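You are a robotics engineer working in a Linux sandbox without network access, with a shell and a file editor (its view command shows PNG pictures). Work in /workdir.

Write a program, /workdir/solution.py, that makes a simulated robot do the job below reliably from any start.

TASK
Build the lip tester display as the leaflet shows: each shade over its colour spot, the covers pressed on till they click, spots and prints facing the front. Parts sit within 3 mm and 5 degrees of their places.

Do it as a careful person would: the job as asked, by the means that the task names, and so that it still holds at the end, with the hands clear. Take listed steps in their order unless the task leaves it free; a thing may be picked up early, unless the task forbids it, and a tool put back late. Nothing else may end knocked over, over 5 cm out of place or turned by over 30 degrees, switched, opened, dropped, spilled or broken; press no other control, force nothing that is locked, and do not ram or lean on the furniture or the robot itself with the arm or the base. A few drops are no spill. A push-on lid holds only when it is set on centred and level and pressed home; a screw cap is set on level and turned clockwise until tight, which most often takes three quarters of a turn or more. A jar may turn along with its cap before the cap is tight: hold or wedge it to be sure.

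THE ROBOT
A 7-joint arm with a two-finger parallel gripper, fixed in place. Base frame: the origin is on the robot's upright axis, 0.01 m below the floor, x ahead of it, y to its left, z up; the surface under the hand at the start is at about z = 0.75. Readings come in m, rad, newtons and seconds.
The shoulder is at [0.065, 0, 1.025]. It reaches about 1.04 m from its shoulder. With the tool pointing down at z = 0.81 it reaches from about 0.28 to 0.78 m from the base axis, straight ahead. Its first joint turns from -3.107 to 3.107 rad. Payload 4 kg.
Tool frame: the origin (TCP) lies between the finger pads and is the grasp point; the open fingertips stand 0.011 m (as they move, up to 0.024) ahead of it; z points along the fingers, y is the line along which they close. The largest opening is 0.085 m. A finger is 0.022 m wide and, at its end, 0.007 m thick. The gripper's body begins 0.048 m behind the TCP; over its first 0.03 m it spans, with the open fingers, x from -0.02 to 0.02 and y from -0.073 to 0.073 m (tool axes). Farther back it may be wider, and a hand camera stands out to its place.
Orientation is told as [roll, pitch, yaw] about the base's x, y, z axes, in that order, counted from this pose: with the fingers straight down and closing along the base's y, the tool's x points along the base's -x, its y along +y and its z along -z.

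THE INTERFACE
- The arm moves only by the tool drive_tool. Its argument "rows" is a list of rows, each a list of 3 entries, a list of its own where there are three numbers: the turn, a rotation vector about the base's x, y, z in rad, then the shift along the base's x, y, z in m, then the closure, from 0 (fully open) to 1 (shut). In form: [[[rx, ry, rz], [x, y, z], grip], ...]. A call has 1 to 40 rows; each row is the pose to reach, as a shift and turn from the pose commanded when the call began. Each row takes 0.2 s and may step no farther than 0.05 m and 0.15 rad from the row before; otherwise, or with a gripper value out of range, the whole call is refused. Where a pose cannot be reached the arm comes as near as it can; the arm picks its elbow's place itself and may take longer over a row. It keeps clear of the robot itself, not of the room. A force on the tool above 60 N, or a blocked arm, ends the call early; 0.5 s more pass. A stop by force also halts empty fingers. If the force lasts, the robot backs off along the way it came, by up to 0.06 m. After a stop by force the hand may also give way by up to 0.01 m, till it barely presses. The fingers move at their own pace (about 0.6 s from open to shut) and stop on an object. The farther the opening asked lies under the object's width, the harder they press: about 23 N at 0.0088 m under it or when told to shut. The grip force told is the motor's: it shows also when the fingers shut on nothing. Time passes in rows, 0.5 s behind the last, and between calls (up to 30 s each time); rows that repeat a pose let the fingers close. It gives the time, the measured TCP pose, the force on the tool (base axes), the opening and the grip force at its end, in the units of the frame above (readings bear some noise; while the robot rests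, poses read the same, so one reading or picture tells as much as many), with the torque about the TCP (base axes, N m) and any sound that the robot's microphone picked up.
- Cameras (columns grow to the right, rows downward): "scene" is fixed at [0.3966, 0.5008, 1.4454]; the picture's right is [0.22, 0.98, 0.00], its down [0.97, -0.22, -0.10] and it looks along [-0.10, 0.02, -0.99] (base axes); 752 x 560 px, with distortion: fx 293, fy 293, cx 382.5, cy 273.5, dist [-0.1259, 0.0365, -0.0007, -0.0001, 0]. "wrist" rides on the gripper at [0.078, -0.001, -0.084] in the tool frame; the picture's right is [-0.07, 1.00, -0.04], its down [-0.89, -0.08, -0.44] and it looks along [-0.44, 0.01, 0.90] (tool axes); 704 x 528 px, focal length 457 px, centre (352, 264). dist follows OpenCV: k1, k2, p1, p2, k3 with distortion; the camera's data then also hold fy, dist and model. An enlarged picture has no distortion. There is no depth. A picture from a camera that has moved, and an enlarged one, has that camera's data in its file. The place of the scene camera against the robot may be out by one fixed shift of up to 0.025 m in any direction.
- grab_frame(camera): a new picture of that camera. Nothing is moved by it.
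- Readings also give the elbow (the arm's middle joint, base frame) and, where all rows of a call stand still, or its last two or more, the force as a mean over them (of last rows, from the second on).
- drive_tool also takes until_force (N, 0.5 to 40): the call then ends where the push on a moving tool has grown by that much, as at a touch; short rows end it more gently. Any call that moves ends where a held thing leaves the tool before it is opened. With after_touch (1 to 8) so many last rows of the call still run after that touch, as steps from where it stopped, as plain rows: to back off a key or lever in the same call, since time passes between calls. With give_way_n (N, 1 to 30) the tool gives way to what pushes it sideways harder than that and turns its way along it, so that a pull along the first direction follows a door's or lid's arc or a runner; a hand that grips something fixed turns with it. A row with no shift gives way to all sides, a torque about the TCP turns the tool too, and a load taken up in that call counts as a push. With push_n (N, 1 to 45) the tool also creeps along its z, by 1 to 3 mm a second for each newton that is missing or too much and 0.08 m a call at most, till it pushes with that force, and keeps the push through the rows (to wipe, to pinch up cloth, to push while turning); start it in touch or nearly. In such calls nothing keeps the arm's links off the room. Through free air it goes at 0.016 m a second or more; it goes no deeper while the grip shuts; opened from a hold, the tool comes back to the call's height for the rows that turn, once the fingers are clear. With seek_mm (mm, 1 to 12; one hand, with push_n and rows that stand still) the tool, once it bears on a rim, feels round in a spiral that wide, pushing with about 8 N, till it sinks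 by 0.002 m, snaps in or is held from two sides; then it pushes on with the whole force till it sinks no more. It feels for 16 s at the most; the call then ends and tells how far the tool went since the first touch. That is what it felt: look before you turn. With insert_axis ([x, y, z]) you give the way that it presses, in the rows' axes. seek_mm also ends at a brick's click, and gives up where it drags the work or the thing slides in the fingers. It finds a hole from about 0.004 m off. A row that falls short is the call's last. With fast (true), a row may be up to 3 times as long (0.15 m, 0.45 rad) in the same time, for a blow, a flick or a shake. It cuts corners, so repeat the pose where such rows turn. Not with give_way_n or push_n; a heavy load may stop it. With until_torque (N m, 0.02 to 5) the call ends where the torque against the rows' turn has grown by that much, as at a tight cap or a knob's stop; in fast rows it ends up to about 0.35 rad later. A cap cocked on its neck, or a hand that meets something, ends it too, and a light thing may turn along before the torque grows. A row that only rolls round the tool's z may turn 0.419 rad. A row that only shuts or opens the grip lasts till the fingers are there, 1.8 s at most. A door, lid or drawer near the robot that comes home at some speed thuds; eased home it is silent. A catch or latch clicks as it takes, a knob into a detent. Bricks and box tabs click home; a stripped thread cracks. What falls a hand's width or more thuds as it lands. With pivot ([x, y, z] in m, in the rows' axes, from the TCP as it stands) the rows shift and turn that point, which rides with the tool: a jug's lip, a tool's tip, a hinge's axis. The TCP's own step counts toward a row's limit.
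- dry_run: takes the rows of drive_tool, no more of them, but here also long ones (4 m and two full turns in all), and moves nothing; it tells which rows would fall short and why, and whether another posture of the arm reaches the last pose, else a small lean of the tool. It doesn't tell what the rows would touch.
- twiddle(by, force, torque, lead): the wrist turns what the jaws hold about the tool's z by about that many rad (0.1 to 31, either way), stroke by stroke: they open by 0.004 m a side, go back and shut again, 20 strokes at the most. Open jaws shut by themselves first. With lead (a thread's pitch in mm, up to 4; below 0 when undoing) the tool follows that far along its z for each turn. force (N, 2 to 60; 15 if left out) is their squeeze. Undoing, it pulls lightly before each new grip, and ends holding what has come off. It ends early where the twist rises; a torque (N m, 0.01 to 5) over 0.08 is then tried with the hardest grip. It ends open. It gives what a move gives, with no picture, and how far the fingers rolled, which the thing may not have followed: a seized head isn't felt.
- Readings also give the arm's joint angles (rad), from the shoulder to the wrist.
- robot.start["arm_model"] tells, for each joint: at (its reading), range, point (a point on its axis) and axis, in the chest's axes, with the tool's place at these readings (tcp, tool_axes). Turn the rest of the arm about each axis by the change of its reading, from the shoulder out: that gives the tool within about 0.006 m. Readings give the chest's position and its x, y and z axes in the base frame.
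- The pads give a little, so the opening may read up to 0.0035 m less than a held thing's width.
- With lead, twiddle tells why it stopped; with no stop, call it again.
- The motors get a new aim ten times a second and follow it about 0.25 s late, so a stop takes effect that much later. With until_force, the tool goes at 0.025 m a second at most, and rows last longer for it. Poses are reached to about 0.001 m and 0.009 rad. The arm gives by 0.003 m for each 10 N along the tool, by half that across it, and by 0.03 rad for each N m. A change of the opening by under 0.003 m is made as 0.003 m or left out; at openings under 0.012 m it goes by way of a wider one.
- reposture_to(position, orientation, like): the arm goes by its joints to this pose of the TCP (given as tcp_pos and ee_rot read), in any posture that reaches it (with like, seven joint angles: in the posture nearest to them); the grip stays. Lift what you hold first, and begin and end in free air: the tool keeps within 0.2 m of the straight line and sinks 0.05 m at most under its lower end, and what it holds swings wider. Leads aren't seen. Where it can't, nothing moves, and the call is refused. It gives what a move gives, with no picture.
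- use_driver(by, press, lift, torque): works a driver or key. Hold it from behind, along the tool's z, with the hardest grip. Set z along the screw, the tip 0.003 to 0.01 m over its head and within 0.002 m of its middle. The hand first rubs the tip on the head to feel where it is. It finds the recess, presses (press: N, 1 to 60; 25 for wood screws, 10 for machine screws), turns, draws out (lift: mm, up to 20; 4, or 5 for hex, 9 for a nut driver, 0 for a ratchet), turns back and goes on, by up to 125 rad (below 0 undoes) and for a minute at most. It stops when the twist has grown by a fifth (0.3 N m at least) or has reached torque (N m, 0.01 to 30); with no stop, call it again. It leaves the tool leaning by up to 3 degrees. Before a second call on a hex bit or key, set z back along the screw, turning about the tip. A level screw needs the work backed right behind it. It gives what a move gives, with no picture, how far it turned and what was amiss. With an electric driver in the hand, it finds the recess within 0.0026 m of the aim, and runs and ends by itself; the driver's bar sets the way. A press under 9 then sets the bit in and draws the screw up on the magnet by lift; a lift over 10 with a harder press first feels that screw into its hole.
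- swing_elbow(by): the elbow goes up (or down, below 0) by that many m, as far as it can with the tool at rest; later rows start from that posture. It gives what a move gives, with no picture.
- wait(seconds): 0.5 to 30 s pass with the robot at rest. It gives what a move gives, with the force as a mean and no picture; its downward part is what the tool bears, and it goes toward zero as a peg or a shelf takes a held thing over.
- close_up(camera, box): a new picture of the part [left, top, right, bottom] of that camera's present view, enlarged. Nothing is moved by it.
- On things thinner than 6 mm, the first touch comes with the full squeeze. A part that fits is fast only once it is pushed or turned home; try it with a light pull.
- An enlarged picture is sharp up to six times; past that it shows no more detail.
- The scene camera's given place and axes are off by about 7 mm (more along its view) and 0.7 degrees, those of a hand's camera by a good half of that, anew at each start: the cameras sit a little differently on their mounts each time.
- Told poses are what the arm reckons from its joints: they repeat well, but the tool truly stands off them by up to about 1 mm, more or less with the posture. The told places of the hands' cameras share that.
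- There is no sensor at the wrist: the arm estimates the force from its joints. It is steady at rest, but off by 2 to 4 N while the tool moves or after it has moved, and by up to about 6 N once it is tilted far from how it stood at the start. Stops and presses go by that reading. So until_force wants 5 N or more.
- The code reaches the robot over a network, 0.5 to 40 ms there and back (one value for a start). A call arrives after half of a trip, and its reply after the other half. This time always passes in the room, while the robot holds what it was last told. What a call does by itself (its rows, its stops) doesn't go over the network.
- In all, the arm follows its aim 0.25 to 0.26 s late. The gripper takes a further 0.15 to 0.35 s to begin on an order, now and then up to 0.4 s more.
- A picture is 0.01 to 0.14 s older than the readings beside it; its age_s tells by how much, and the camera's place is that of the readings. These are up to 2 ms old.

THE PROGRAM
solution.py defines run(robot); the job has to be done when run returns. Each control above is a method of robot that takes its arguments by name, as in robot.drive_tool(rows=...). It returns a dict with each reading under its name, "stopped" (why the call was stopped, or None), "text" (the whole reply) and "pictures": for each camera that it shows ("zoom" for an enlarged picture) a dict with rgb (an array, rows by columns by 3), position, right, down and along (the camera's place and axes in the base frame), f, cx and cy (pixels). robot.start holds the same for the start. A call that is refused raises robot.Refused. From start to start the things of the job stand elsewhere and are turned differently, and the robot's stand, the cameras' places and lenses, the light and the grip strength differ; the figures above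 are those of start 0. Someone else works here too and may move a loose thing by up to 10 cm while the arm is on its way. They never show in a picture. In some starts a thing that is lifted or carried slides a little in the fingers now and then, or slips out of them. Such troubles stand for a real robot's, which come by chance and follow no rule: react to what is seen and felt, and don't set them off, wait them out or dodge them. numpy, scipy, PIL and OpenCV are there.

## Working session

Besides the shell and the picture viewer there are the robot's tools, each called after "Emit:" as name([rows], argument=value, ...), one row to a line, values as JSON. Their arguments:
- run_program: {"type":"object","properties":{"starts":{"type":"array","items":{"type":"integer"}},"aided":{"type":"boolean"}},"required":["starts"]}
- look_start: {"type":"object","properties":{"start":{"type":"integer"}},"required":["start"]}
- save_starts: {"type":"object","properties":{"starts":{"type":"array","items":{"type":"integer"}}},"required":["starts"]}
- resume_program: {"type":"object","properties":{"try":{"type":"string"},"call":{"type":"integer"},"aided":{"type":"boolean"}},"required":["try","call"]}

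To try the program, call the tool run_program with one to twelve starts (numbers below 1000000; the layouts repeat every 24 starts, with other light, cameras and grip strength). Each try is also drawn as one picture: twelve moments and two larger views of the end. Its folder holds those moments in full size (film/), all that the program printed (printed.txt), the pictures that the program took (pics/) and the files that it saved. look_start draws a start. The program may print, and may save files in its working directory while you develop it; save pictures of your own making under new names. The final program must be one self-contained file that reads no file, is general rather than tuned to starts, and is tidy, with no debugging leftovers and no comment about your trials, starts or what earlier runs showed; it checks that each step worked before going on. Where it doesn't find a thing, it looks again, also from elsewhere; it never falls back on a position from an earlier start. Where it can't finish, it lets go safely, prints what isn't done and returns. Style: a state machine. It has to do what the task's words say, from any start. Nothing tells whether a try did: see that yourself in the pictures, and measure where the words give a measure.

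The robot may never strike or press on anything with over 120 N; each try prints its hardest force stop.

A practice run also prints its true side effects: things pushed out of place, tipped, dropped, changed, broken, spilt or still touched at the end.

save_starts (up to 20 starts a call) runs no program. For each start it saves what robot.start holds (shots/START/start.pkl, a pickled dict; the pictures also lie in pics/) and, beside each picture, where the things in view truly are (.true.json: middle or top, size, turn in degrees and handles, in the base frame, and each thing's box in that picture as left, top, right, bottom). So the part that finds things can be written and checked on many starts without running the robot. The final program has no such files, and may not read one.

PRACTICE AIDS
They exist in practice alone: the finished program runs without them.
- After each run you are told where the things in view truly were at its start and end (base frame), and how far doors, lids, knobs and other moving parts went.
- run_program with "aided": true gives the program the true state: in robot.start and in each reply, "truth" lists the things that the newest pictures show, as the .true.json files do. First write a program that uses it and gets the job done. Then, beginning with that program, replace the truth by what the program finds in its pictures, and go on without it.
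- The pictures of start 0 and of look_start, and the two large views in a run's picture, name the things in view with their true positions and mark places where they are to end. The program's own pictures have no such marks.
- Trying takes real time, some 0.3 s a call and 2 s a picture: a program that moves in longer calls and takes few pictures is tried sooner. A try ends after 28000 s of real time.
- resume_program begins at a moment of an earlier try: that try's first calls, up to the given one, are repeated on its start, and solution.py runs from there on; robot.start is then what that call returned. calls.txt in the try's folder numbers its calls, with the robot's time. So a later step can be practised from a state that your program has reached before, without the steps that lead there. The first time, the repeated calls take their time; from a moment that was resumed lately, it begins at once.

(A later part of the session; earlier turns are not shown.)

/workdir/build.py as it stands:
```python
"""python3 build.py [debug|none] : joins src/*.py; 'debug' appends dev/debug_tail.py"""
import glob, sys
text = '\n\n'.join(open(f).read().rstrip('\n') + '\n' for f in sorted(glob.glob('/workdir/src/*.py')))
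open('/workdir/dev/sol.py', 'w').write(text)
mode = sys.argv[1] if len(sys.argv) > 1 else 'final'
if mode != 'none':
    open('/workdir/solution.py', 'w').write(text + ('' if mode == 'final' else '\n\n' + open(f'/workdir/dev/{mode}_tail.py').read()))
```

```bash
cd /workdir && cat src/80_job*
```

```text
# ---------------------------------------------------------------- the job

TRIES = 12
LEEWAY = 0.041
SAG = 0.009


class Seat:
    """A place of the display: what belongs there, on which other seat's part, where, and how deep it goes in."""

    def __init__(self, kind, below, foot, depth=0, spot=None):
        self.kind, self.below, self.foot, self.depth, self.spot = kind, below, foot, depth, spot
        self.part = None

    @property
    def filled(self):
        """The part that is there, or one as it will be."""
        return self.part or Part(self.kind, self.place.frame, self.below.filled.scale)

    @property
    def place(self):
        holder = self.below.filled
        return Place(holder, holder.seat(*self.foot), self.depth * MM * holder.scale)

    def holds(self, part):
        """Whether a part is at this seat."""
        distance, angle = apart(part.frame, self.place.frame)
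        return distance < 0.004 and (between(part.axis, Z) if part.kind.tubes else angle) < 0.07

    def barred_by(self, part):
        return any(solid.distance(self.filled.skin()).min() < 0 for solid in part.solids())


def leaflet(base):
    """The seats, step by step."""
    ground = Seat(BASE, None, None)
    ground.part = base
    left, right, cup, strip, header = (Seat(kind, ground, foot) for kind, foot in BASE_SLOTS)
    low, high = Seat(LIPSTICK_BAR, ground, (0, -15, 44), 12), Seat(GLOSS_BAR, ground, (0, 31.5, 84), 12)
    lipsticks, glosses = ([Seat(kind, bar, (x, 0, 5), spot=spot) for spot, x in enumerate(POCKETS)]
                          for kind, bar in ((LIPSTICK, low), (GLOSS, high)))
    covers = [Seat(COVER, lipstick, (0, 0, 28), 22) for lipstick in lipsticks]
    return [[left, right], [low], [high], lipsticks, glosses, covers, [cup], [strip], [header]]


class Job:
    """The state machine. Each state is a method that returns the next one."""

    def __init__(self, robot):
        self.arm = Arm(robot)
        self.scout = Scout(self.arm)
        self.scene = self.seat = self.part = self.place = self.origin = self.transfer = self.stroke = self.hover = None
        self.steps, self.tries, self.homes = [], Counter(), {}
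        self.parking, self.misses, self.shortfall = False, 0, 0.0

    @property
    def seats(self):
        return list(itertools.chain(*self.steps))

    def run(self):
        state = self.survey
        while state:
            try:
                state = state()
            except (Trouble, self.arm.robot.Refused) as trouble:
                state = self.after(trouble, state)
        missing = Counter(seat.kind.name for seat in self.seats if not seat.part)
        if self.steps and not missing:
            print('The display is built.')
        else:
            print('Not done:', ', '.join(f'{count} x {name}' for name, count in missing.items()) or 'the whole display')

    def after(self, trouble, state):
        """The state that follows a trouble."""
        print(f'{state.__name__}: {trouble}')
        self.tries[self.seat] += 1
        if state == self.finish:
            return None
        if self.tries[self.seat] > (TRIES if self.steps else 2):
            return self.finish
        return self.recover if self.steps else self.survey

    # ---- finding out what to do

    def survey(self):
        """Finds everything on the table."""
        scout = self.scout
        self.arm.unwind()
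        scout.scene = None
        scout.views = scout.survey(0.1 * self.tries[None])
        scout.find_base()
        scout.find_large()
        scene = self.scene = scout.scene
        tray = scene.all(TRAY)[0]
        scout.views += scout.look_over(tray.centre, 0.15, (0.0, 0.5, 0.5))
        for kind in (GLOSS, CUP, LIPSTICK, COVER):
            area = (tray.centre - 0.25, tray.centre + 0.25) if kind in (GLOSS, COVER) else WORK_AREA
            scout.find(kind, scout.views, *area)
        scout.study_new()
        scout.map_clutter(scout.views)
        scout.views = []
        self.steps = leaflet(scene.base)
        return self.choose

    def choose(self):
        """Picks the next seat of the leaflet, and a part and a grip for it."""
        scene, self.part = self.scene, None
        for seat in self.seats:
            seat.part = seat.part if seat.part in scene.parts else None
        step = next((step for step in self.steps if not all(seat.part for seat in step)), [])
        seats = sorted((seat for seat in step if not seat.part),
                       key=lambda seat: -np.linalg.norm(seat.place.frame[:3, 3] - SHOULDER))
        self.seat = seats[0] if seats else None
        self.tries[self.seat] += 1
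        if self.tries[self.seat] > TRIES:
            return self.finish
        if not seats:
            return self.tidy
        kind = self.seat.kind
        loose = [part for part in scene.all(kind) if part not in [seat.part for seat in step]]
        if len(loose) < len(seats):
            return self.search
        self.part = next((part for part in loose if not part.known), None)
        if self.part:
            return self.examine
        if kind is STRIP and self.plan_rack_pull() or kind is LIPSTICK and len(seats) == 4 and self.plan_base_pull(np.inf):
            return self.slide
        pairs = self.matches(seats, loose)
        for seat, part in pairs:
            if seat.holds(part):
                self.seat, self.part, part.holder = seat, part, seat.below.part
                return self.press if part.kind is COVER else self.check
        pairs = [(seat, part) for seat, part in pairs if not any(seat.barred_by(p) for p in loose if p is not part)]
        relays = [(self.seat, seat.part) for seat in step if seat.part and seat.kind is PANEL]
        if self.plan_direct(seats, pairs) or self.plan_regrip(pairs) or self.plan_direct(seats, relays):
            self.part = self.transfer.part
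            return self.approach
        if kind in (CUP, STRIP, HEADER) and self.plan_base_pull(5):
            return self.slide
        low = [part for part in loose if not part.upright or part.kind in BARS]
        self.stroke = next(filter(None, (plan_drag(part, scene.obstacles([part])) for part in low)), None)
        if self.stroke:
            return self.drag
        print(f'choose: no grip brings a {kind.name} to its place')
        return self.search

    def examine(self):
        """Looks again at the parts whose shade or front is in doubt."""
        for part in [part for part in self.scene.all(self.seat.kind) if not part.known]:
            self.part = part
            if not self.scout.inspect(part):
                raise Trouble(f'the {part.kind.name} is not where it was')
            self.scout.study(part)
        return self.choose

    def matches(self, seats, loose):
        """The pairs of a seat and a part that may go there: a shade goes over its spot."""
        if self.seat.spot is None:
            return list(itertools.product(seats, loose))
        bar = self.seat.below.part
        if bar.colour is None:
            self.scout.study(bar)
        if bar.colour is None:
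            raise Trouble('the spots cannot be seen')
        order, clearness = pair_shades([bar.colour[seat.spot] for seat in seats], [part.colour for part in loose])
        if clearness < 0.35 and self.tries[self.seat] < 4:
            for part in loose:
                part.known = False
            raise Trouble('the shades are hard to tell')
        return [(seat, loose[index]) for seat, index in zip(seats, order)]

    def transfer_of(self, part, start, goal):
        plan = plan_transfer(part.at(start), goal, self.scene.obstacles([part]), self.scene.floor)
        return plan and plan._replace(part=part)

    def plan_direct(self, seats, pairs):
        for seat in seats:
            plans = [self.transfer_of(part, part.frame, seat.place.frame) for other, part in pairs if other is seat]
            if any(plans):
                self.seat, self.place, self.parking = seat, seat.place, False
                self.transfer = min(filter(None, plans), key=lambda plan: plan.cost)
                return True
        return False

    def plan_regrip(self, pairs):
        """Plans to put a part down where it can be taken with a grip that suits its seat."""
        for seat, part in pairs:
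            found = []
            for place in self.scene.stops(part)[:10]:
                first = self.transfer_of(part, part.frame, place.frame)
                second = first and self.transfer_of(part, place.frame, seat.place.frame)
                if second:
                    found.append((first.cost + second.cost, first, place))
            if found:
                _, self.transfer, self.place = min(found, key=lambda entry: entry[0])
                self.parking = True
                return True
        return False

    # ---- making room

    def strayed(self, holder, motion=np.eye(4)):
        """Whether a holder, after this motion, is too far from where it belongs."""
        distance, angle = apart(motion @ holder.frame, self.homes.get(holder, holder.frame))
        return distance > LEEWAY or angle > 0.4

    def plan_nearer(self, holder, handles, demands, steps, penalty):
        """Plans a slide of a holder toward the arm, if that makes the demands easier to meet."""
        def drawback(motion):
            return reach_drawback(demands, motion) + (penalty if self.strayed(holder, motion) else 0)

        sides = [np.sign(handle.frame[:2, 1] @ (handle.centre - SHOULDER)[:2]) for handle in handles]
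        plans = (plan_slide(holder, handle, side, drawback, steps, self.scene) for handle, side in zip(handles, sides))
        self.stroke = next(filter(None, plans), None)
        return self.stroke

    def plan_rack_pull(self):
        """Plans a slide that brings the cards in the rack well within reach."""
        scene, rack = self.scene, self.scene.all(RACK)[0]
        demands = [pick_demand(part, seat.place.frame, scene.obstacles(scene.group(rack)))
                   for seat in self.seats for part in scene.group(rack) if part.kind is seat.kind]
        return self.plan_nearer(rack, [part for part in scene.group(rack) if part.kind is STRIP], demands, 28, 2.5)

    def plan_base_pull(self, penalty):
        """Plans a slide of the base, if one of its last seats would be out of reach."""
        scene, last = self.scene, [seat for seat in self.seats if seat.kind in (CUP, STRIP, HEADER) and not seat.part]
        built = [scene.base] + [seat.filled for seat in self.seats if seat not in last]
        demands = [seat_demand(seat.filled, [solid for part in built for solid in part.solids()]) for seat in last]
        return (reach_drawback(demands, pose(0.012 * level(heading(scene.base.centre)))) >= HOPELESS
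                and self.plan_nearer(scene.base, [scene.base, *scene.all(LIPSTICK_BAR)], demands, 4, penalty))

    def slide(self):
        """Slides a holder a short way with the sides of the open fingers, and looks where it got to."""
        arm, holder, frames = self.arm, self.stroke.holder, self.stroke.frames[:9]
        arm.opening = SLIDE_GAP
        self.scout.travel(shifted(frames[0], Z * HOVER))
        if self.scout.glance(holder, 0.4, 0.003) is not None:
            self.homes.setdefault(holder, holder.frame)
            self.hover, give = arm.frame, unit((frames[-1] - frames[0])[:3, 3]) * 0.006
            arm.line_to(frames[0], 0.005, until_force=8)
            if apart(arm.frame, frames[0])[0] < 0.005:
                arm.line_to(shifted(frames[-1], give), 0.004, until_force=25)
                arm.shift(-give, 0.004)
                reached = min(frames, key=lambda frame: apart(frame, arm.frame))
                self.scene.move(holder, reached @ inverse(frames[0]) @ holder.frame)
            self.rise()
        self.scout.follow(holder, self.scout.look_over(holder.centre, 0.14, (0.3, 0.5)))
        return self.choose

    def drag(self):
        """Draws a part away from its neighbours with the fingertips on its top."""
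        arm, (self.part, top, shift, travel) = self.arm, self.stroke
        arm.opening = 0
        self.scout.travel(shifted(top, Z * 0.035))
        if self.scout.glance(self.part, 0.4) is not None:
            self.hover = arm.frame
            arm.line_to(shifted(top, -Z * 0.006), 0.002, until_force=6)
            if apart(arm.frame, top)[0] < 0.004:
                pressed = shifted(arm.frame, -Z * 0.0025)
                arm.drive([shifted(pressed, shift * max(share, 0)) for share in np.linspace(-0.2, 1, 17)])
                self.scene.move(self.part, shifted(self.part.frame, travel))
            self.rise()
        return self.review

    def tidy(self):
        """Pushes the rack back if it was pulled far, and looks the finished display over."""
        scene, rack = self.scene, self.scene.all(RACK)[0]
        if self.strayed(rack):
            def drawback(motion):
                return np.linalg.norm(np.divide(apart(motion @ rack.frame, self.homes[rack]), (0.01, 0.1)))

            side = np.sign(rack.frame[:3, 1] @ (rack.frame - self.homes[rack])[:3, 3])
            self.stroke = plan_slide(rack, rack, side, drawback, 28, scene)
            if self.stroke:
                return self.slide
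            print('tidy: the rack cannot be pushed back')
        self.arm.opening = OPEN
        self.scout.review(self.scout.look_over(scene.base.centre, 0.16, (0.2, 0.5)))
        return self.finish if all(seat.part in scene.parts for seat in self.seats) else self.choose

    # ---- bringing a part to its place

    def approach(self):
        """Hovers over the part and makes sure of its place."""
        _, part, grip, pick, _ = self.transfer
        self.arm.opening = opening_at(pick, grip.width, self.scene.obstacles([part]))
        self.scout.travel(shifted(pick, Z * HOVER))
        seen = self.scout.glance(part, 0.5)
        if seen is None:
            raise Trouble(f'the {part.kind.name} is not where it was')
        self.transfer = self.transfer._replace(pick=seen @ inverse(part.frame) @ pick)
        part.frame = seen
        return self.pick

    def pick(self):
        _, part, grip, pick, _ = self.transfer
        arm, opening, self.hover = self.arm, self.arm.opening, shifted(pick, Z * HOVER)
        arm.line_to(self.hover, 0.005)
        arm.line_to(pick, 0.005, until_force=8)
        if apart(arm.frame, pick)[0] > 0.003:
            raise Trouble(f'the fingers met something on their way to the {part.kind.name}')
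        if self.tries[self.seat] < 4 and self.scout.glance(part, 0.45 if part.kind in (STRIP, HEADER) else 0.65) is None:
            raise Trouble(f'the {part.kind.name} is not between the fingers')
        arm.open_to(0)
        if not -0.004 < arm.gap - grip.width < 0.0025 or arm.gap < 0.001:
            arm.open_to(opening)
            raise Trouble(f'the fingers did not close on the {part.kind.name}')
        self.origin, self.misses = Place(part.holder, part.frame), 0
        self.scene.lift(part)
        for seat in self.seats:
            seat.part = None if seat.part is part else seat.part
        self.scout.held, part.frame = part, arm.frame @ inverse(grip.frame)
        self.rise()
        return self.carry

    def carry(self):
        """Takes the part over its place."""
        part, grip = self.transfer.part, self.transfer.grip
        cost, release = plan_release(part, grip, self.place.frame, self.scene.obstacles([part]), least=-0.0005)
        if not np.isfinite(cost):
            self.misses += 1
            raise Trouble(f'the {part.kind.name} cannot be set down as it is held')
        self.transfer = self.transfer._replace(release=inverse(self.place.frame) @ release)
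        self.scout.travel(shifted(release @ grip.frame, Z * HOVER))
        return self.align

    def align(self):
        """Looks at the place once more, and at a tube that was turned up, which a slide would have put askew."""
        part, holder, target = self.part, self.place.holder, self.place.frame @ self.transfer.release
        turned_up = part.kind.tubes and self.origin.frame[2, 2] < 0.9
        wary = not self.misses and self.tries[self.seat] < 4
        seen = holder and self.scout.glance(holder, 0.55, 0.003)
        if seen is not None:
            target = seen @ inverse(holder.frame) @ target
        elif holder and wary:
            self.misses += 1
            raise Trouble(f'the {holder.kind.name} is not seen where it was')
        if turned_up and wary and firmness(part, self.scout.snap()) < 0.4:
            self.misses += 1
            raise Trouble(f'the {part.kind.name} has slid in the fingers')
        self.transfer = self.transfer._replace(release=target)
        return self.insert

    def insert(self):
        """Lowers the part till it bears. If that is early, it is on the rim or has sagged: it feels for the opening."""
        part, target, arm, move = self.transfer.part, self.transfer.release, self.arm, self.scout.moving
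        home = target @ inverse(part.frame) @ arm.frame
        leaning, self.hover = between(target[:3, 2], self.place.frame[:3, 2]) > 0.05, shifted(home, Z * HOVER)
        depth = 0.005 if leaning else self.place.depth
        arm.sounds.clear()
        move(arm.line_to, shifted(self.hover, -Z * 0.005), 0.005)
        if move(arm.line_to, shifted(home, Z * (depth + 0.004)), 0.005, until_force=8):
            move(arm.line_to, shifted(home, -Z * (0 if leaning else 0.009)), 0.002, until_force=10 if depth else 6)
        if depth and (arm.frame - home)[2, 3] > 0.003:
            move(arm.shift, Z * ((home - arm.frame)[2, 3] - (0 if leaning else 0.009)), 0.002, until_force=14)
        if depth and max(depth - 0.004, 0.003) < (arm.frame - home)[2, 3] < depth + SAG:
            move(arm.seek)
        self.shortfall = (arm.frame - home)[2, 3]
        if self.shortfall > (HOVER if self.parking and self.misses else max(depth - 0.004, SAG)):
            raise Trouble(f'the {part.kind.name} does not go into its place')
        return self.release

    def release(self):
        """Lets go. The tall header first comes to rest between the barely open fingers."""
        part, arm, width = self.part, self.arm, self.transfer.grip.width
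        self.scout.held, part.frame, part.holder = None, self.place.frame, self.place.holder
        if part.kind is HEADER:
            arm.open_to(width + 0.0037)
            arm.rest(6)
            arm.shift(Z * 0.035, 0.002)
        else:
            arm.open_to(min(width + 0.009, opening_at(arm.frame, width, self.scene.obstacles([part]))))
        self.rise()
        return self.review if self.parking else {COVER: self.press, HEADER: self.straighten}.get(part.kind, self.check)

    def straighten(self):
        """If the header has come to lean in its slot, it is pinched upright and let go once more."""
        arm, home = self.arm, self.transfer.release @ self.transfer.grip.frame
        arm.rest(3)
        seen = self.scout.glance(self.part, 0.6)
        self.tries[self.part] += 1
        if seen is None or between(seen[:3, 2], Z) < 0.016 or self.tries[self.part] > 8:
            return self.check
        arm.opening, self.hover = 0.032, arm.frame
        arm.line_to(shifted(home, Z * HOVER), 0.005)
        arm.line_to(shifted(home, Z * 0.003), 0.005, until_force=8)
        arm.open_to(0)
        return self.release

    def press(self):
        """Presses a cover home with the shut fingertips, unless it has clicked already."""
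        cover, arm = self.part, self.arm
        if 'snap' in arm.sounds:
            return self.check
        top = plan_press(cover, self.scene.obstacles([cover, cover.holder]))
        if top is None:
            raise Trouble('the fingertips cannot get onto the cover')
        arm.opening = 0
        self.scout.travel(shifted(top, Z * 0.035))
        if self.scout.glance(cover, 0.45) is None and not self.scout.inspect(cover):
            raise Trouble('the cover is not on its lipstick')
        self.scout.travel(shifted(top, Z * 0.02))
        self.hover, rest = shifted(top, Z * 0.04), arm.force[2]
        arm.line_to(shifted(top, -Z * 0.006), 0.003, until_force=8)
        pushed = 0.0
        while 'snap' not in arm.sounds and arm.force[2] - rest < 45 and pushed < 0.04 and (arm.frame - top)[2, 3] > -0.004:
            arm.shift(-Z * 0.004, 0.0021)
            pushed += 0.004
        home = 'snap' in arm.sounds or abs((arm.frame - top)[2, 3] + 0.001) < 0.0015 and self.tries[self.seat] > 2
        arm.shift(Z * pushed, 0.008)
        self.rise()
        if not home:
            raise Trouble('the cover did not click')
        return self.check

    def check(self):
        """Looks whether the part sits in its place, from more sides if there is any doubt."""
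        part, scout = self.part, self.scout
        plain = self.shortfall < 0.003 and scout.refit(part, [scout.snap()]).match > 0.7
        if not plain and not (scout.inspect(part) and self.seat.holds(part)):
            part.frame = self.seat.place.frame
            raise Trouble(f'the {part.kind.name} does not sit in its place')
        if part.kind in BARS and part.colour is None:
            scout.study(part)
        self.seat.part = part if self.seat.holds(part) else None
        self.arm.sounds.clear()
        return self.choose

    def rise(self):
        """Goes straight back up from among the things."""
        hover, self.hover = self.hover, None
        if hover is not None:
            self.scout.moving(self.arm.shift, Z * (hover - self.arm.frame)[2, 3], 0.009)

    # ---- after a trouble

    def recover(self):
        """Gets the hand clear. What it holds is tried again, and then put down for a new grip."""
        scout = self.scout
        self.rise()
        if not scout.held:
            return self.review
        self.misses += 1
        if self.misses > 1:
            places = [self.origin] + self.scene.stops(scout.held)
            self.place, self.parking = places[(self.misses // 2 - 1) % len(places)], True
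        return self.carry

    def review(self):
        """Looks again round the part that was last handled, and at the display if the part would not go in."""
        scout, scene, part = self.scout, self.scene, self.part
        self.arm.opening = OPEN
        if part:
            views = scout.look_over(part.centre, 0.17, (0.0, 0.5, 0.5))
            scout.review(views)
            if part in scene.parts and not (scout.inspect(part) and (part.holder or part.match > 0.7)):
                scene.miss(part)
            for kind in STOCK:
                scout.find(kind, views, part.centre - 0.3, part.centre + 0.3)
            scout.study_new()
        if self.misses:
            scout.review(scout.look_over(scene.base.centre, 0.17, (0.0, 0.5)))
            self.misses = 0
        return self.choose

    def search(self):
        """Looks over the whole table for what is missing."""
        self.arm.opening, tries = OPEN, self.tries[self.seat]
        self.tries[self.seat] += 2
        views = self.scout.survey(0.05 * (1 + tries % 4))
        self.scout.review(views)
        for seat in self.seats:
            if seat.kind is self.seat.kind and not any(seat.barred_by(part) for part in self.scene.all(seat.kind)):
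                part = seat.filled
                part.holder = seat.below.part
                self.scout.confirm(part, 0.65)
        for kind in STOCK:
            self.scout.find(kind, views, *WORK_AREA, sure=max(0.72 - 0.02 * tries, 0.6))
        self.scout.map_clutter(views)
        self.scout.study_new()
        return self.choose

    def finish(self):
        """Sets down what is still held where it was taken, and lifts the hand clear."""
        self.rise()
        if self.scout.held:
            pick, width = self.transfer.pick, self.transfer.grip.width
            with suppress(Trouble):
                self.scout.travel(shifted(pick, Z * HOVER))
            self.hover = self.arm.frame
            self.arm.shift(Z * (self.scene.floor - self.arm.frame[2, 3]), 0.004, until_force=6)
            self.arm.open_to(width + 0.009)
            self.scout.held = None
            self.rise()
        self.scout.travel(frames_of(np.array([[0.7, 0.45, 0.4, 0, 0, 0]]))[0])


def run(robot):
    Job(robot).run()
```

```bash
cd /workdir && python3 build.py debug && cat dev/debug_tail.py && cat dev/sum.py && cat resume.py
```

```text
import time, pickle, sys, traceback
np.set_printoptions(precision=1, suppress=True, linewidth=200)
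_log = open('log.txt', 'w')
_S = {'truth': [], 't': 0, 'pic': 0, 'n': 0}
def LOG(*a):
    print('%4d %4d' % (_S['n'], _S['t']), *a, file=_log, flush=True)
class _Robot:
    def __init__(s, r): s.r, s.start, s.Refused = r, r.start, r.Refused; _S['truth'] = r.start.get('truth') or []
    def __getattr__(s, name):
        def call(**kw):
            _S['n'] += 1
            r = getattr(s.r, name)(**kw)
            if r.get('pictures'): _S['truth'] = r.get('truth') or []; _S['picture'] = list(r['pictures'].values())[0]
            _S['t'] = r.get('time_s', _S['t'])
            if (r.get('stopped') and 'until_force' not in kw) or 'out of reach' in r['text'] or r.get('heard'):
                LOG('   !!', name, r.get('stopped'), r.get('heard'), 'SHORT' * ('out of reach' in r['text']), r.get('joint angles'))
            return r
        return call
_NAMES = {'side panel': 'stepped side panel', 'lipstick': 'matt lipstick', 'lip gloss': 'sealed lip gloss', 'cover': 'lipstick cover'}
def _err(part, axes=np.eye(3)):
    T = [t for t in _S['truth'] if t['name'] == _NAMES.get(part.kind.name, part.kind.name)]
    if not T: return '-'
    t = min(T, key=lambda t: np.linalg.norm(t['centre'] - part.centre))
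    return 'err%s yaw %s tilt %s' % ((part.centre - t['centre']) @ axes * 1e3, '-' if part.kind.tubes else '%.1f' % np.degrees(wrap(heading(part.frame[:3, 0]) - np.radians(t['yaw']))), t['tilt'])
def _wrap(cls, name, after):
    f = getattr(cls, name)
    def g(self, *a, **k):
        r = f(self, *a, **k); after(self, r, *a, **k); return r
    g.__name__ = name; setattr(cls, name, g)
_wrap(Scout, 'refit', lambda s, r, part, views, *a, **k: LOG('  refit', [n for n in (sys._getframe(2).f_code.co_name, sys._getframe(3).f_code.co_name) if n != 'glance'][0], part.kind.name, 'lying' * (not part.upright), len(views), '%.2f' % r.match, 'd', (r.centre - part.centre) * 1e3, _err(r)))
_wrap(Scout, 'study', lambda s, r, part: LOG('  study', part.kind.name, part.centre * 1e3, None if part.colour is None else np.round(part.colour, 3).tolist(), _err(part)))
_wrap(Scout, 'find_base', lambda s, r: LOG('base %.2f scale %.3f' % (s.scene.base.match, s.scene.scale), _err(s.scene.base)))
def _chosen(s, r):
    t = s.transfer
    if r == s.approach: LOG('CHOOSE', t.part.kind.name, s.seat.foot, 'parking' * s.parking, 'cost %.1f' % t.cost, 'width %.0f' % (t.grip.width * 1e3), 'tilt %.0f' % np.degrees(between(t.grip.frame[:3, 2], -Z)), t.grip.frame[:3, 3] * 1e3, 'lean %.0f' % np.degrees(between(t.release[:3, 2], Z)))
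_wrap(Job, 'choose', _chosen)
_wrap(Job, 'pick', lambda s, r: LOG('  picked gap %.1f' % (s.arm.gap * 1e3), 'q', np.array(s.arm.joints)))
_wrap(Scout, 'calibrate', lambda s, r: LOG('calib %.2f scale %.3f' % (s.scene.base.match, s.scene.scale), len(s.scene.base.views), _err(s.scene.base), s.mount[:3, 3] * 1e3, rotvec_of(s.mount) * 1e3, 'clutter', ''.join('Bo'[c.round] for c in s.scene.clutter)))
def _after(s, r, trouble, state):
    LOG('TROUBLE', state.__name__, trouble, '->', r and r.__name__, 'tcp', s.arm.frame[:3, 3] * 1e3, 'gap %.1f' % (s.arm.gap * 1e3))
_wrap(Job, 'after', _after)
def _over(s, r, place, *a):
    LOG('  look_over', len(r), [(t['name'][-9:], np.round(np.array(t['centre']) * 1e3).astype(int).tolist(), t['yaw'], t['tilt']) for t in _S['truth'] if t['tilt'] > 5])
_wrap(Scout, 'look_over', _over)
_align = Job.align
def align(s):
    try: return _align(s)
    finally:
        part = s.transfer.part; view = View(_S['picture'], s.scout.mount, [x.moved(s.arm.frame) for x in finger_solids(s.arm.gap)])
        LOG('  in hand: belief', _err(part), 'firm %.2f' % firmness(part, view) if part.kind.tubes else '', 'lying' * int(s.origin.frame[2, 2] < .9))
Job.align = align
_insert = Job.insert
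def insert(s):
    _S['home'] = s.transfer.release @ inverse(s.transfer.part.frame) @ s.arm.frame
    try: return _insert(s)
    finally: LOG('   down', (s.arm.frame - _S['home'])[:3, 3] * 1e3, 'F', s.arm.force, 'q', np.array(s.arm.joints))
Job.insert = insert
_seek = Arm.seek
def seek(s): LOG('   seek', (s.frame - _S['home'])[:3, 3] * 1e3); _seek(s)
Arm.seek = seek
_wrap(Job, 'slide', lambda s, r: LOG('NOTE slide', s.stroke.holder.kind.name, len(s.stroke.frames) - 1, 'from home', np.array(apart(s.stroke.holder.frame, s.homes.get(s.stroke.holder, s.stroke.holder.frame))) * [1e3, 57.3]))
_wrap(Job, 'drag', lambda s, r: LOG('NOTE drag', s.part.kind.name, s.stroke.travel * 1e3))
_wrap(Job, 'straighten', lambda s, r: r == s.release and LOG('NOTE again'))
_follow = Scout.follow
def follow(s, h, views):
    f = h.frame; _follow(s, h, views); d = np.array(apart(f, h.frame)) * [1e3, 57.3]
    if d[0] > 3: LOG('NOTE follow', h.kind.name, d)
Scout.follow = follow
_wrap(Scene, 'forget', lambda s, r, p: sys._getframe(2).f_code.co_name != 'confirm' and LOG('NOTE forget', p.kind.name, p.centre * 1e3, '%.2f' % p.match))
_wrap(Job, 'plan_regrip', lambda s, r, pairs: LOG('NOTE regrip', r, r and s.place.frame[:3, 2:].T.ravel() * [1, 1, 1, 1e3, 1e3, 1e3]))
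_pair = pair_shades
def pair_shades(a, b):
    r = _pair(a, b)
    if len(a) == 4: LOG('NOTE' * int(r[1] < .5), 'clear %.2f' % r[1])
    return r
_white = whiteness
def whiteness(*a):
    r = _white(*a); LOG('NOTE' * int(abs(r) < .15), 'white %.2f' % r); return r
_choose = Job.choose
def choose(s):
    sc = s.scene; ix = lambda p: sc.parts.index(p) if p in sc.parts else None
    _S.setdefault('states', {})[_S['n']] = dict(parts=[(p.kind.name, p.frame, p.colour, ix(p.holder)) for p in sc.parts], clutter=[(c.frame, c.half, c.round) for c in sc.clutter],
        vacant=list(sc.vacant), floor=sc.floor, scale=sc.scale, mount=s.scout.mount.copy(), seats=[ix(x.part) for x in s.seats], homes={ix(h): f for h, f in s.homes.items()}, opening=s.arm.opening, tool=s.arm.frame)
    pickle.dump(_S['states'], open('states.pkl', 'wb'))
    return _choose(s)
Job.choose = choose
def _verdict(robot):
    T = robot.grab_frame(camera='scene').get('truth')
    if not T: return
    b = [t for t in T if t['name'] == 'display base'][0]; k = max(b['size']) / 0.230
    base = Part(BASE, pose(np.array(b['centre']) - Z * 0.012 * k, turn(Z * np.radians(b['yaw']))), k); out = []
    for seat in itertools.chain(*leaflet(base)):
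        p = seat.filled; C = [t for t in T if t['name'] == _NAMES.get(p.kind.name, p.kind.name)]
        if not C: continue
        t = min(C, key=lambda t: np.linalg.norm(t['centre'] - p.centre)); e = (t['centre'] - p.centre) @ base.frame[:3, :3] * 1e3
        yaw = 0 if p.kind.tubes else np.degrees(wrap(np.radians(t['yaw'] - b['yaw'])))
        if (np.linalg.norm(e) > 2.2 or abs(yaw) > 2 or t['tilt'] > 1) and not (p.kind is COVER and np.linalg.norm(e) > 20): out.append('%s%s y%.0f t%d' % (p.kind.name, e, yaw, t['tilt']))
    LOG('NOTE VERDICT', out or 'all within 2.2 mm')
def run(robot):
    import resource
    t0 = time.time()
    try: Job(_Robot(robot)).run()
    except Exception: LOG(traceback.format_exc()); print(traceback.format_exc()[-400:])
    _verdict(robot)
    LOG('real', int(time.time() - t0), 'cpu', int(time.process_time()), 'MB', resource.getrusage(0).ru_maxrss // 1000)
"""python3 dev/sum.py runs/017* : one short token per transfer, full lines for anything odd"""
import sys,re
import numpy as np
def vec(s): return np.array(re.search(r'\[([^\]]*)\]',s).group(1).replace(',',' ').split(),float)
for d in sys.argv[1:]:
    out=[d.split('/')[-1]]; 
    for l in open(d+'/log.txt'):
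        l=l.rstrip(); b=l[10:].strip(); n=l[:4].strip()
        if b.startswith('calib'): out.append(b[:22]+b[b.index(' clutter'):])
        elif b.startswith('CHOOSE'):
            nm=b[7:re.search(r' \(| None',b).start()]; c=float(re.search(r'cost (\S+)',b).group(1)); t=re.search(r'tilt (\S+)',b).group(1)
            out.append('|'+{'side panel':'P','lipstick bar':'W','gloss bar':'B','lipstick':'L','lip gloss':'G','cover':'C','wand cup':'U','price strip':'S','header card':'H'}[nm]+(f'{c}/{t}' if c>1.2 else ''))
        elif b.startswith('refit') and b.split()[1] in('approach','pick','align','check'):
            m=float(re.search(r' (\d\.\d\d) d',b).group(1)); dd=np.linalg.norm(vec(b))
            if m<.68 or dd>3: out.append(f'{b.split()[1][:2]}@{n}:{m}/{dd:.0f}')
        elif b.startswith('in hand') and 'err' in b[:24]:
            e=vec(b); t=int(re.search(r'tilt (\d+)',b).group(1))
            if np.abs(e).max()>2.5 or t>2: out.append(f'slid@{n}{e.tolist()}t{t}')
        elif b.startswith('down') or b.startswith('seek'):
            z=vec(b)[2]
            if z>2.8 or z<-2 or b[0]=='s': out.append(f'{b[:4]}{z:.0f}')
        elif b.startswith('shades'):
            x,y=map(float,b.split()[1:])
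            if y<1.6*x: out.append(b)
        elif b.startswith('TROUBLE') or b.startswith('NOTE'): out.append('{@'+n+' '+re.sub(r'\s+',' ',b.split(' ',1)[1].split(' -> ')[0])[:110]+'}')
        elif b.startswith('!!') and 'snap' not in b and 'sank' not in b and 'swing_elbow' not in b: out.append(f'!!@{n} {b[3:110]}')
        elif b.startswith('real'): out.append(l[:10]+b)
        elif 'Error' in l: out.append(l)
    print(' '.join(out))
"""python3 resume.py RUN CALL [experiment.py] : builds a solution.py that restores the state saved at that call"""
import sys,subprocess,pickle,glob
subprocess.run(['python3','/workdir/build.py','debug'])
d=glob.glob('/workdir/runs/'+sys.argv[1])[0]; S=pickle.load(open(d+'/states.pkl','rb')); call=max(c for c in S if c<=int(sys.argv[2]))
print('resume',d.split('/')[-1],call)
open('/workdir/solution.py','a').write(f'''
def restored(robot):
    s = pickle.loads({pickle.dumps(S[call])!r})
    robot = _Robot(robot); _S['n'] = {call}; robot.start = robot.wait(seconds=0.5)
    j = Job(robot); kinds = {{k.name: k for k in globals().values() if isinstance(k, Kind)}}
    P = [Part(kinds[n], f, s['scale']) for n, f, c, h in s['parts']]
    for p, (n, f, c, h) in zip(P, s['parts']): p.colour = c; p.known = True; p.holder = None if h is None else P[h]
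    sc = Scene(P[0]); sc.parts = P; sc.floor = s['floor']; sc.clutter = [Solid(*c) for c in s['clutter']]; sc.vacant = s['vacant']
    j.scene = j.scout.scene = sc; j.steps = leaflet(sc.base); j.homes = {{P[i]: f for i, f in s['homes'].items()}}
    for seat, i in zip(j.seats, s['seats']): seat.part = None if i is None else P[i]
    j.scout.mount[:] = s['mount']; j.arm.opening = s['opening']
    return j
def experiment(j):
    def survey(): return j.choose
    j.survey = survey; j.run()
def run(robot):
    try: experiment(restored(robot))
    except Exception: LOG(traceback.format_exc()); print(traceback.format_exc()[-600:])
    _verdict(robot)
'''+(open(sys.argv[3]).read() if len(sys.argv)>3 else ''))
```

Emit:
run_program(starts=[66,68,70,71,53,58,87], aided=true)

```text
start 66: the program ran to its end; ended at 813 s after 456 calls; force stops 0; side effects: none; picture: runs/031_start66/film.png
truly, at the start (base frame, m): display base middle [0.463, 0.315, 0.762], turned -73.0 degrees; stepped side panel middle [0.384, 0.571, 0.798], turned -166.0 degrees; stepped side panel middle [0.347, 0.562, 0.798], turned 14.0 degrees; lipstick bar middle [0.116, 0.459, 0.759], turned 126.0 degrees; gloss bar middle [0.242, 0.442, 0.759], turned -53.0 degrees; header card middle [0.42, 0.58, 0.853], turned 104.0 degrees; price strip middle [0.312, 0.553, 0.773], turned -76.0 degrees; matt lipstick middle [0.361, 0.194, 0.783], turned 43.0 degrees; matt lipstick middle [0.226, 0.334, 0.783], turned 46.0 degrees; matt lipstick middle [0.624, 0.33, 0.783], turned -54.0 degrees; matt lipstick middle [0.619, 0.417, 0.783], turned -172.0 degrees; sealed lip gloss middle [0.641, 0.187, 0.795], turned -126.0 degrees; sealed lip gloss middle [0.658, 0.148, 0.795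], turned -149.0 degrees; sealed lip gloss middle [0.674, 0.11, 0.795], turned 80.0 degrees; sealed lip gloss middle [0.69, 0.072, 0.795], turned -155.0 degrees; wand cup middle [0.392, 0.148, 0.781], turned -135.0 degrees
truly, at the end (base frame, m): display base middle [0.463, 0.315, 0.762], turned -73.0 degrees; stepped side panel middle [0.499, 0.228, 0.801], turned -73.0 degrees; stepped side panel middle [0.445, 0.408, 0.801], turned -73.0 degrees; lipstick bar middle [0.45, 0.311, 0.802], turned -74.0 degrees; gloss bar middle [0.492, 0.324, 0.842], turned -73.0 degrees; header card middle [0.526, 0.334, 0.856], turned -73.0 degrees; price strip middle [0.393, 0.336, 0.776], turned -73.0 degrees; matt lipstick middle [0.433, 0.368, 0.831], turned 79.0 degrees; matt lipstick middle [0.445, 0.33, 0.831], turned 75.0 degrees; matt lipstick middle [0.455, 0.292, 0.831], turned -39.0 degrees; matt lipstick middle [0.466, 0.255, 0.831], turned -157.0 degrees; sealed lip gloss middle [0.475, 0.38, 0.878], turned -55.0 degrees; sealed lip gloss middle [0.487, 0.343, 0.878], turned -74.0 degrees; sealed lip gloss middle [0.498, 0.304, 0.878], turned 156.0 degrees; sealed lip gloss middle [0.509, 0.266, 0.878], turned -95.0 degrees; wand cup middle [0.429, 0.241, 0.789], turned 172.0 degrees
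The display is built.

start 68: the program ran to its end; ended at 858 s after 493 calls; force stops 0; side effects: none; picture: runs/031_start68/film.png
truly, at the start (base frame, m): display base middle [0.539, 0.187, 0.748], turned -147.0 degrees; stepped side panel middle [0.587, 0.443, 0.784], turned 155.0 degrees; stepped side panel middle [0.552, 0.459, 0.784], turned -25.0 degrees; lipstick bar middle [0.314, 0.421, 0.745], turned 105.0 degrees; gloss bar middle [0.399, 0.465, 0.745], turned -85.0 degrees; header card middle [0.62, 0.428, 0.838], turned 65.0 degrees; price strip middle [0.52, 0.474, 0.759], turned -115.0 degrees; matt lipstick middle [0.437, 0.038, 0.769], turned -59.0 degrees; matt lipstick middle [0.74, 0.181, 0.769], turned -167.0 degrees; matt lipstick middle [0.403, 0.139, 0.769], turned -123.0 degrees; matt lipstick middle [0.365, 0.195, 0.769], turned 75.0 degrees; sealed lip gloss middle [0.679, -0.021, 0.781], turned 2.0 degrees; sealed lip gloss middle [0.673, 0.019, 0.781], turned -65.0 degrees; sealed lip gloss middle [0.691, -0.102, 0.781], turned -155.0 degrees; sealed lip gloss middle [0.685, -0.062, 0.781], turned 180.0 degrees; wand cup middle [0.452, -0.161, 0.767], turned 109.0 degrees
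truly, at the end (base frame, m): display base middle [0.539, 0.187, 0.748], turned -147.0 degrees; stepped side panel middle [0.467, 0.129, 0.787], turned -147.0 degrees; stepped side panel middle [0.623, 0.229, 0.787], turned -147.0 degrees; lipstick bar middle [0.532, 0.199, 0.788], turned -147.0 degrees; gloss bar middle [0.557, 0.161, 0.827], turned -147.0 degrees; header card middle [0.575, 0.134, 0.841], turned -147.0 degrees; price strip middle [0.539, 0.258, 0.762], turned -147.0 degrees; matt lipstick middle [0.582, 0.231, 0.816], turned -110.0 degrees; matt lipstick middle [0.549, 0.21, 0.816], turned 150.0 degrees; matt lipstick middle [0.517, 0.189, 0.816], turned 122.0 degrees; matt lipstick middle [0.484, 0.168, 0.816], turned -40.0 degrees; sealed lip gloss middle [0.606, 0.193, 0.863], turned 51.0 degrees; sealed lip gloss middle [0.574, 0.172, 0.863], turned -46.0 degrees; sealed lip gloss middle [0.541, 0.151, 0.863], turned -106.0 degrees; sealed lip gloss middle [0.508, 0.13, 0.863], turned -162.0 degrees; wand cup middle [0.459, 0.199, 0.775], turned -110.0 degrees
The display is built.

start 70: the program ran to its end; ended at 987 s after 554 calls; force stops 0; side effects: none; picture: runs/031_start70/film.png
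truly, at the start (base frame, m): display base middle [0.486, 0.337, 0.744], turned -50.0 degrees; stepped side panel middle [0.42, 0.596, 0.78], turned -148.0 degrees; stepped side panel middle [0.389, 0.576, 0.78], turned -148.0 degrees; lipstick bar middle [0.332, 0.333, 0.741], turned 120.0 degrees; gloss bar middle [0.206, 0.374, 0.741], turned -56.0 degrees; header card middle [0.451, 0.615, 0.833], turned 122.0 degrees; price strip middle [0.358, 0.558, 0.756], turned -58.0 degrees; matt lipstick middle [0.619, 0.232, 0.765], turned 95.0 degrees; matt lipstick middle [0.636, 0.402, 0.765], turned -110.0 degrees; matt lipstick middle [0.641, 0.343, 0.765], turned 79.0 degrees; matt lipstick middle [0.564, 0.201, 0.765], turned -156.0 degrees; sealed lip gloss middle [0.686, 0.111, 0.777], turned -172.0 degrees; sealed lip gloss middle [0.666, 0.145, 0.777], turned -150.0 degrees; sealed lip gloss middle [0.707, 0.076, 0.777], turned -73.0 degrees; sealed lip gloss middle [0.645, 0.179, 0.777], turned -157.0 degrees; wand cup middle [0.284, 0.263, 0.763], turned -94.0 degrees
truly, at the end (base frame, m): display base middle [0.486, 0.337, 0.744], turned -50.0 degrees; stepped side panel middle [0.435, 0.413, 0.783], turned -50.0 degrees; stepped side panel middle [0.553, 0.274, 0.783], turned -50.0 degrees; lipstick bar middle [0.476, 0.329, 0.784], turned -50.0 degrees; gloss bar middle [0.51, 0.357, 0.822], turned -50.0 degrees; header card middle [0.535, 0.379, 0.836], turned -50.0 degrees; price strip middle [0.417, 0.329, 0.759], turned -50.0 degrees; matt lipstick middle [0.439, 0.373, 0.812], turned 150.0 degrees; matt lipstick middle [0.463, 0.343, 0.812], turned -57.0 degrees; matt lipstick middle [0.489, 0.314, 0.812], turned 56.0 degrees; matt lipstick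 middle [0.513, 0.285, 0.812], turned -167.0 degrees; sealed lip gloss middle [0.472, 0.401, 0.857], turned -116.0 degrees; sealed lip gloss middle [0.497, 0.371, 0.857], turned -80.0 degrees; sealed lip gloss middle [0.522, 0.342, 0.857], turned -78.0 degrees; sealed lip gloss middle [0.547, 0.313, 0.857], turned -102.0 degrees; wand cup middle [0.484, 0.258, 0.771], turned -35.0 degrees
align: the lipstick is not seen where it was
align: the lipstick is not seen where it was
align: the display base is not seen where it was
The display is built.

start 71: the program ran to its end; ended at 860 s after 412 calls; force stops 0; side effects: lb lip bar was dropped, not set down; picture: runs/031_start71/film.png
truly, at the start (base frame, m): display base middle [0.495, 0.431, 0.762], turned 80.0 degrees; stepped side panel middle [0.281, 0.59, 0.802], turned -149.0 degrees; stepped side panel middle [0.246, 0.569, 0.802], turned -149.0 degrees; lipstick bar middle [0.361, 0.746, 0.759], turned 112.0 degrees; gloss bar middle [0.151, 0.459, 0.759], turned -46.0 degrees; header card middle [0.315, 0.61, 0.861], turned 121.0 degrees; price strip middle [0.212, 0.549, 0.775], turned -59.0 degrees; matt lipstick middle [0.832, 0.311, 0.785], turned -158.0 degrees; matt lipstick middle [0.318, 0.342, 0.785], turned 151.0 degrees; matt lipstick middle [0.405, 0.23, 0.785], turned 135.0 degrees; matt lipstick middle [0.698, 0.341, 0.785], turned 9.0 degrees; sealed lip gloss middle [0.682, 0.248, 0.799], turned 101.0 degrees; sealed lip gloss middle [0.608, 0.298, 0.799], turned 64.0 degrees; sealed lip gloss middle [0.645, 0.273, 0.799], turned 89.0 degrees; sealed lip gloss middle [0.719, 0.223, 0.799], turned 153.0 degrees; wand cup middle [0.433, 0.18, 0.783], turned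 -119.0 degrees
truly, at the end (base frame, m): display base middle [0.495, 0.431, 0.762], turned 80.0 degrees; stepped side panel middle [0.467, 0.333, 0.805], turned 80.0 degrees; stepped side panel middle [0.503, 0.532, 0.805], turned 80.0 degrees; lipstick bar middle [0.395, 0.724, 0.759], turned 109.0 degrees; gloss bar middle [0.151, 0.459, 0.759], turned -46.0 degrees; header card middle [0.315, 0.61, 0.861], turned 121.0 degrees; price strip middle [0.212, 0.549, 0.775], turned -59.0 degrees; matt lipstick middle [0.832, 0.311, 0.785], turned -158.0 degrees; matt lipstick middle [0.318, 0.342, 0.785], turned 151.0 degrees; matt lipstick middle [0.405, 0.23, 0.785], turned 135.0 degrees; matt lipstick middle [0.698, 0.341, 0.785], turned 9.0 degrees; sealed lip gloss middle [0.682, 0.248, 0.799], turned 101.0 degrees; sealed lip gloss middle [0.608, 0.298, 0.799], turned 64.0 degrees; sealed lip gloss middle [0.645, 0.273, 0.799], turned 89.0 degrees; sealed lip gloss middle [0.719, 0.223, 0.799], turned 153.0 degrees; wand cup middle [0.433, 0.18, 0.783], turned -119.0 degrees
carry: the lipstick bar slipped out of the fingers
Not done: 1 x lipstick bar, 1 x gloss bar, 4 x lipstick, 4 x lip gloss, 4 x cover, 1 x wand cup, 1 x price strip, 1 x header card

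start 53: the program ran to its end; ended at 949 s after 563 calls; force stops 0; side effects: none; picture: runs/031_start53/film.png
truly, at the start (base frame, m): display base middle [0.334, 0.566, 0.749], turned -134.0 degrees; stepped side panel middle [0.217, 0.789, 0.785], turned -133.0 degrees; stepped side panel middle [0.191, 0.762, 0.785], turned -133.0 degrees; lipstick bar middle [0.129, 0.651, 0.746], turned 158.0 degrees; gloss bar middle [0.043, 0.583, 0.746], turned 155.0 degrees; header card middle [0.242, 0.815, 0.839], turned 137.0 degrees; price strip middle [0.167, 0.736, 0.761], turned -43.0 degrees; matt lipstick middle [0.437, 0.336, 0.77], turned 112.0 degrees; matt lipstick middle [0.381, 0.31, 0.77], turned 148.0 degrees; matt lipstick middle [0.399, 0.258, 0.77], turned 136.0 degrees; matt lipstick middle [0.569, 0.541, 0.77], turned -102.0 degrees; sealed lip gloss middle [0.584, 0.436, 0.782], turned 44.0 degrees; sealed lip gloss middle [0.53, 0.497, 0.782], turned 69.0 degrees; sealed lip gloss middle [0.557, 0.467, 0.782], turned 87.0 degrees; sealed lip gloss middle [0.503, 0.527, 0.782], turned -42.0 degrees; wand cup middle [0.271, 0.369, 0.768], turned 28.0 degrees
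truly, at the end (base frame, m): display base middle [0.335, 0.566, 0.749], turned -134.0 degrees; stepped side panel middle [0.278, 0.494, 0.788], turned -134.0 degrees; stepped side panel middle [0.405, 0.626, 0.788], turned -134.0 degrees; lipstick bar middle [0.324, 0.577, 0.789], turned -134.0 degrees; gloss bar middle [0.357, 0.546, 0.827], turned -134.0 degrees; header card middle [0.381, 0.522, 0.842], turned -134.0 degrees; price strip middle [0.318, 0.635, 0.764], turned -134.0 degrees; matt lipstick middle [0.364, 0.619, 0.817], turned -161.0 degrees; matt lipstick middle [0.338, 0.592, 0.817], turned -164.0 degrees; matt lipstick middle [0.31, 0.564, 0.817], turned -147.0 degrees; matt lipstick middle [0.284, 0.536, 0.817], turned -161.0 degrees; sealed lip gloss middle [0.398, 0.588, 0.863], turned 104.0 degrees; sealed lip gloss middle [0.371, 0.56, 0.863], turned 60.0 degrees; sealed lip gloss middle [0.344, 0.531, 0.863], turned 102.0 degrees; sealed lip gloss middle [0.317, 0.505, 0.863], turned -26.0 degrees; wand cup middle [0.254, 0.561, 0.776], turned 110.0 degrees
pick: the cover slipped out of the fingers
The display is built.

start 58: the program ran to its end; ended at 1193 s after 628 calls; force stops 0; side effects: none; picture: runs/031_start58/film.png
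truly, at the start (base frame, m): display base middle [0.38, 0.425, 0.754], turned 49.0 degrees; stepped side panel middle [0.287, 0.685, 0.793], turned -134.0 degrees; stepped side panel middle [0.258, 0.655, 0.793], turned -134.0 degrees; lipstick bar middle [0.162, 0.566, 0.75], turned 145.0 degrees; gloss bar middle [0.099, 0.491, 0.75], turned 131.0 degrees; header card middle [0.315, 0.714, 0.854], turned 136.0 degrees; price strip middle [0.23, 0.626, 0.767], turned -44.0 degrees; matt lipstick middle [0.648, 0.417, 0.777], turned 64.0 degrees; matt lipstick middle [0.395, 0.247, 0.777], turned -154.0 degrees; matt lipstick middle [0.703, 0.378, 0.777], turned 97.0 degrees; matt lipstick middle [0.445, 0.597, 0.777], turned 13.0 degrees; sealed lip gloss middle [0.611, 0.33, 0.79], turned -117.0 degrees; sealed lip gloss middle [0.646, 0.303, 0.79], turned -166.0 degrees; sealed lip gloss middle [0.682, 0.275, 0.79], turned -96.0 degrees; sealed lip gloss middle [0.575, 0.358, 0.79], turned 18.0 degrees; wand cup middle [0.61, 0.45, 0.775], turned -152.0 degrees
truly, at the end (base frame, m): display base middle [0.38, 0.425, 0.754], turned 49.0 degrees; stepped side panel middle [0.305, 0.356, 0.797], turned 49.0 degrees; stepped side panel middle [0.439, 0.51, 0.797], turned 49.0 degrees; lipstick bar middle [0.392, 0.416, 0.798], turned 49.0 degrees; gloss bar middle [0.354, 0.448, 0.841], turned 49.0 degrees; header card middle [0.326, 0.472, 0.857], turned 49.0 degrees; price strip middle [0.401, 0.35, 0.77], turned 49.0 degrees; matt lipstick middle [0.349, 0.367, 0.829], turned 173.0 degrees; matt lipstick middle [0.378, 0.4, 0.829], turned -19.0 degrees; matt lipstick middle [0.406, 0.433, 0.829], turned 177.0 degrees; matt lipstick middle [0.434, 0.464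, 0.829], turned 64.0 degrees; sealed lip gloss middle [0.312, 0.399, 0.88], turned -84.0 degrees; sealed lip gloss middle [0.34, 0.433, 0.88], turned -122.0 degrees; sealed lip gloss middle [0.369, 0.465, 0.88], turned -78.0 degrees; sealed lip gloss middle [0.396, 0.497, 0.88], turned 51.0 degrees; wand cup middle [0.468, 0.437, 0.783], turned 2.0 degrees
insert: the side panel does not go into its place
insert: the side panel does not go into its place
carry: the lipstick slipped out of the fingers
carry: the lipstick slipped out of the fingers
pick: the header card slipped out of the fingers
The display is built.

start 87: the program ran to its end; ended at 918 s after 513 calls; force stops 0; side effects: none; picture: runs/031_start87/film.png
truly, at the start (base frame, m): display base middle [0.503, 0.274, 0.758], turned 93.0 degrees; stepped side panel middle [0.391, 0.533, 0.795], turned -169.0 degrees; stepped side panel middle [0.352, 0.525, 0.795], turned 11.0 degrees; lipstick bar middle [0.213, 0.325, 0.755], turned -50.0 degrees; gloss bar middle [0.25, 0.398, 0.755], turned -53.0 degrees; header card middle [0.428, 0.54, 0.852], turned 101.0 degrees; price strip middle [0.315, 0.519, 0.77], turned -79.0 degrees; matt lipstick middle [0.733, 0.031, 0.78], turned -17.0 degrees; matt lipstick middle [0.687, 0.205, 0.78], turned 43.0 degrees; matt lipstick middle [0.484, -0.105, 0.78], turned 38.0 degrees; matt lipstick middle [0.409, -0.029, 0.78], turned 116.0 degrees; sealed lip gloss middle [0.662, 0.1, 0.792], turned -115.0 degrees; sealed lip gloss middle [0.693, 0.02, 0.792], turned 25.0 degrees; sealed lip gloss middle [0.678, 0.06, 0.792], turned 45.0 degrees; sealed lip gloss middle [0.647, 0.14, 0.792], turned 166.0 degrees; wand cup middle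 [0.392, 0.117, 0.778], turned -5.0 degrees
truly, at the end (base frame, m): display base middle [0.503, 0.274, 0.758], turned 93.0 degrees; stepped side panel middle [0.498, 0.177, 0.798], turned 93.0 degrees; stepped side panel middle [0.488, 0.37, 0.798], turned 93.0 degrees; lipstick bar middle [0.519, 0.276, 0.8], turned 93.0 degrees; gloss bar middle [0.471, 0.273, 0.84], turned 93.0 degrees; header card middle [0.435, 0.27, 0.856], turned 93.0 degrees; price strip middle [0.566, 0.236, 0.773], turned 93.0 degrees; matt lipstick middle [0.522, 0.215, 0.83], turned 0.0 degrees; matt lipstick middle [0.52, 0.256, 0.83], turned 46.0 degrees; matt lipstick middle [0.518, 0.296, 0.83], turned 28.0 degrees; matt lipstick middle [0.516, 0.337, 0.83], turned 134.0 degrees; sealed lip gloss middle [0.475, 0.213, 0.878], turned -82.0 degrees; sealed lip gloss middle [0.473, 0.253, 0.878], turned 73.0 degrees; sealed lip gloss middle [0.47, 0.293, 0.878], turned 105.0 degrees; sealed lip gloss middle [0.467, 0.334, 0.878], turned -148.0 degrees; wand cup middle [0.556, 0.34, 0.786], turned -26.0 degrees
The display is built.
```

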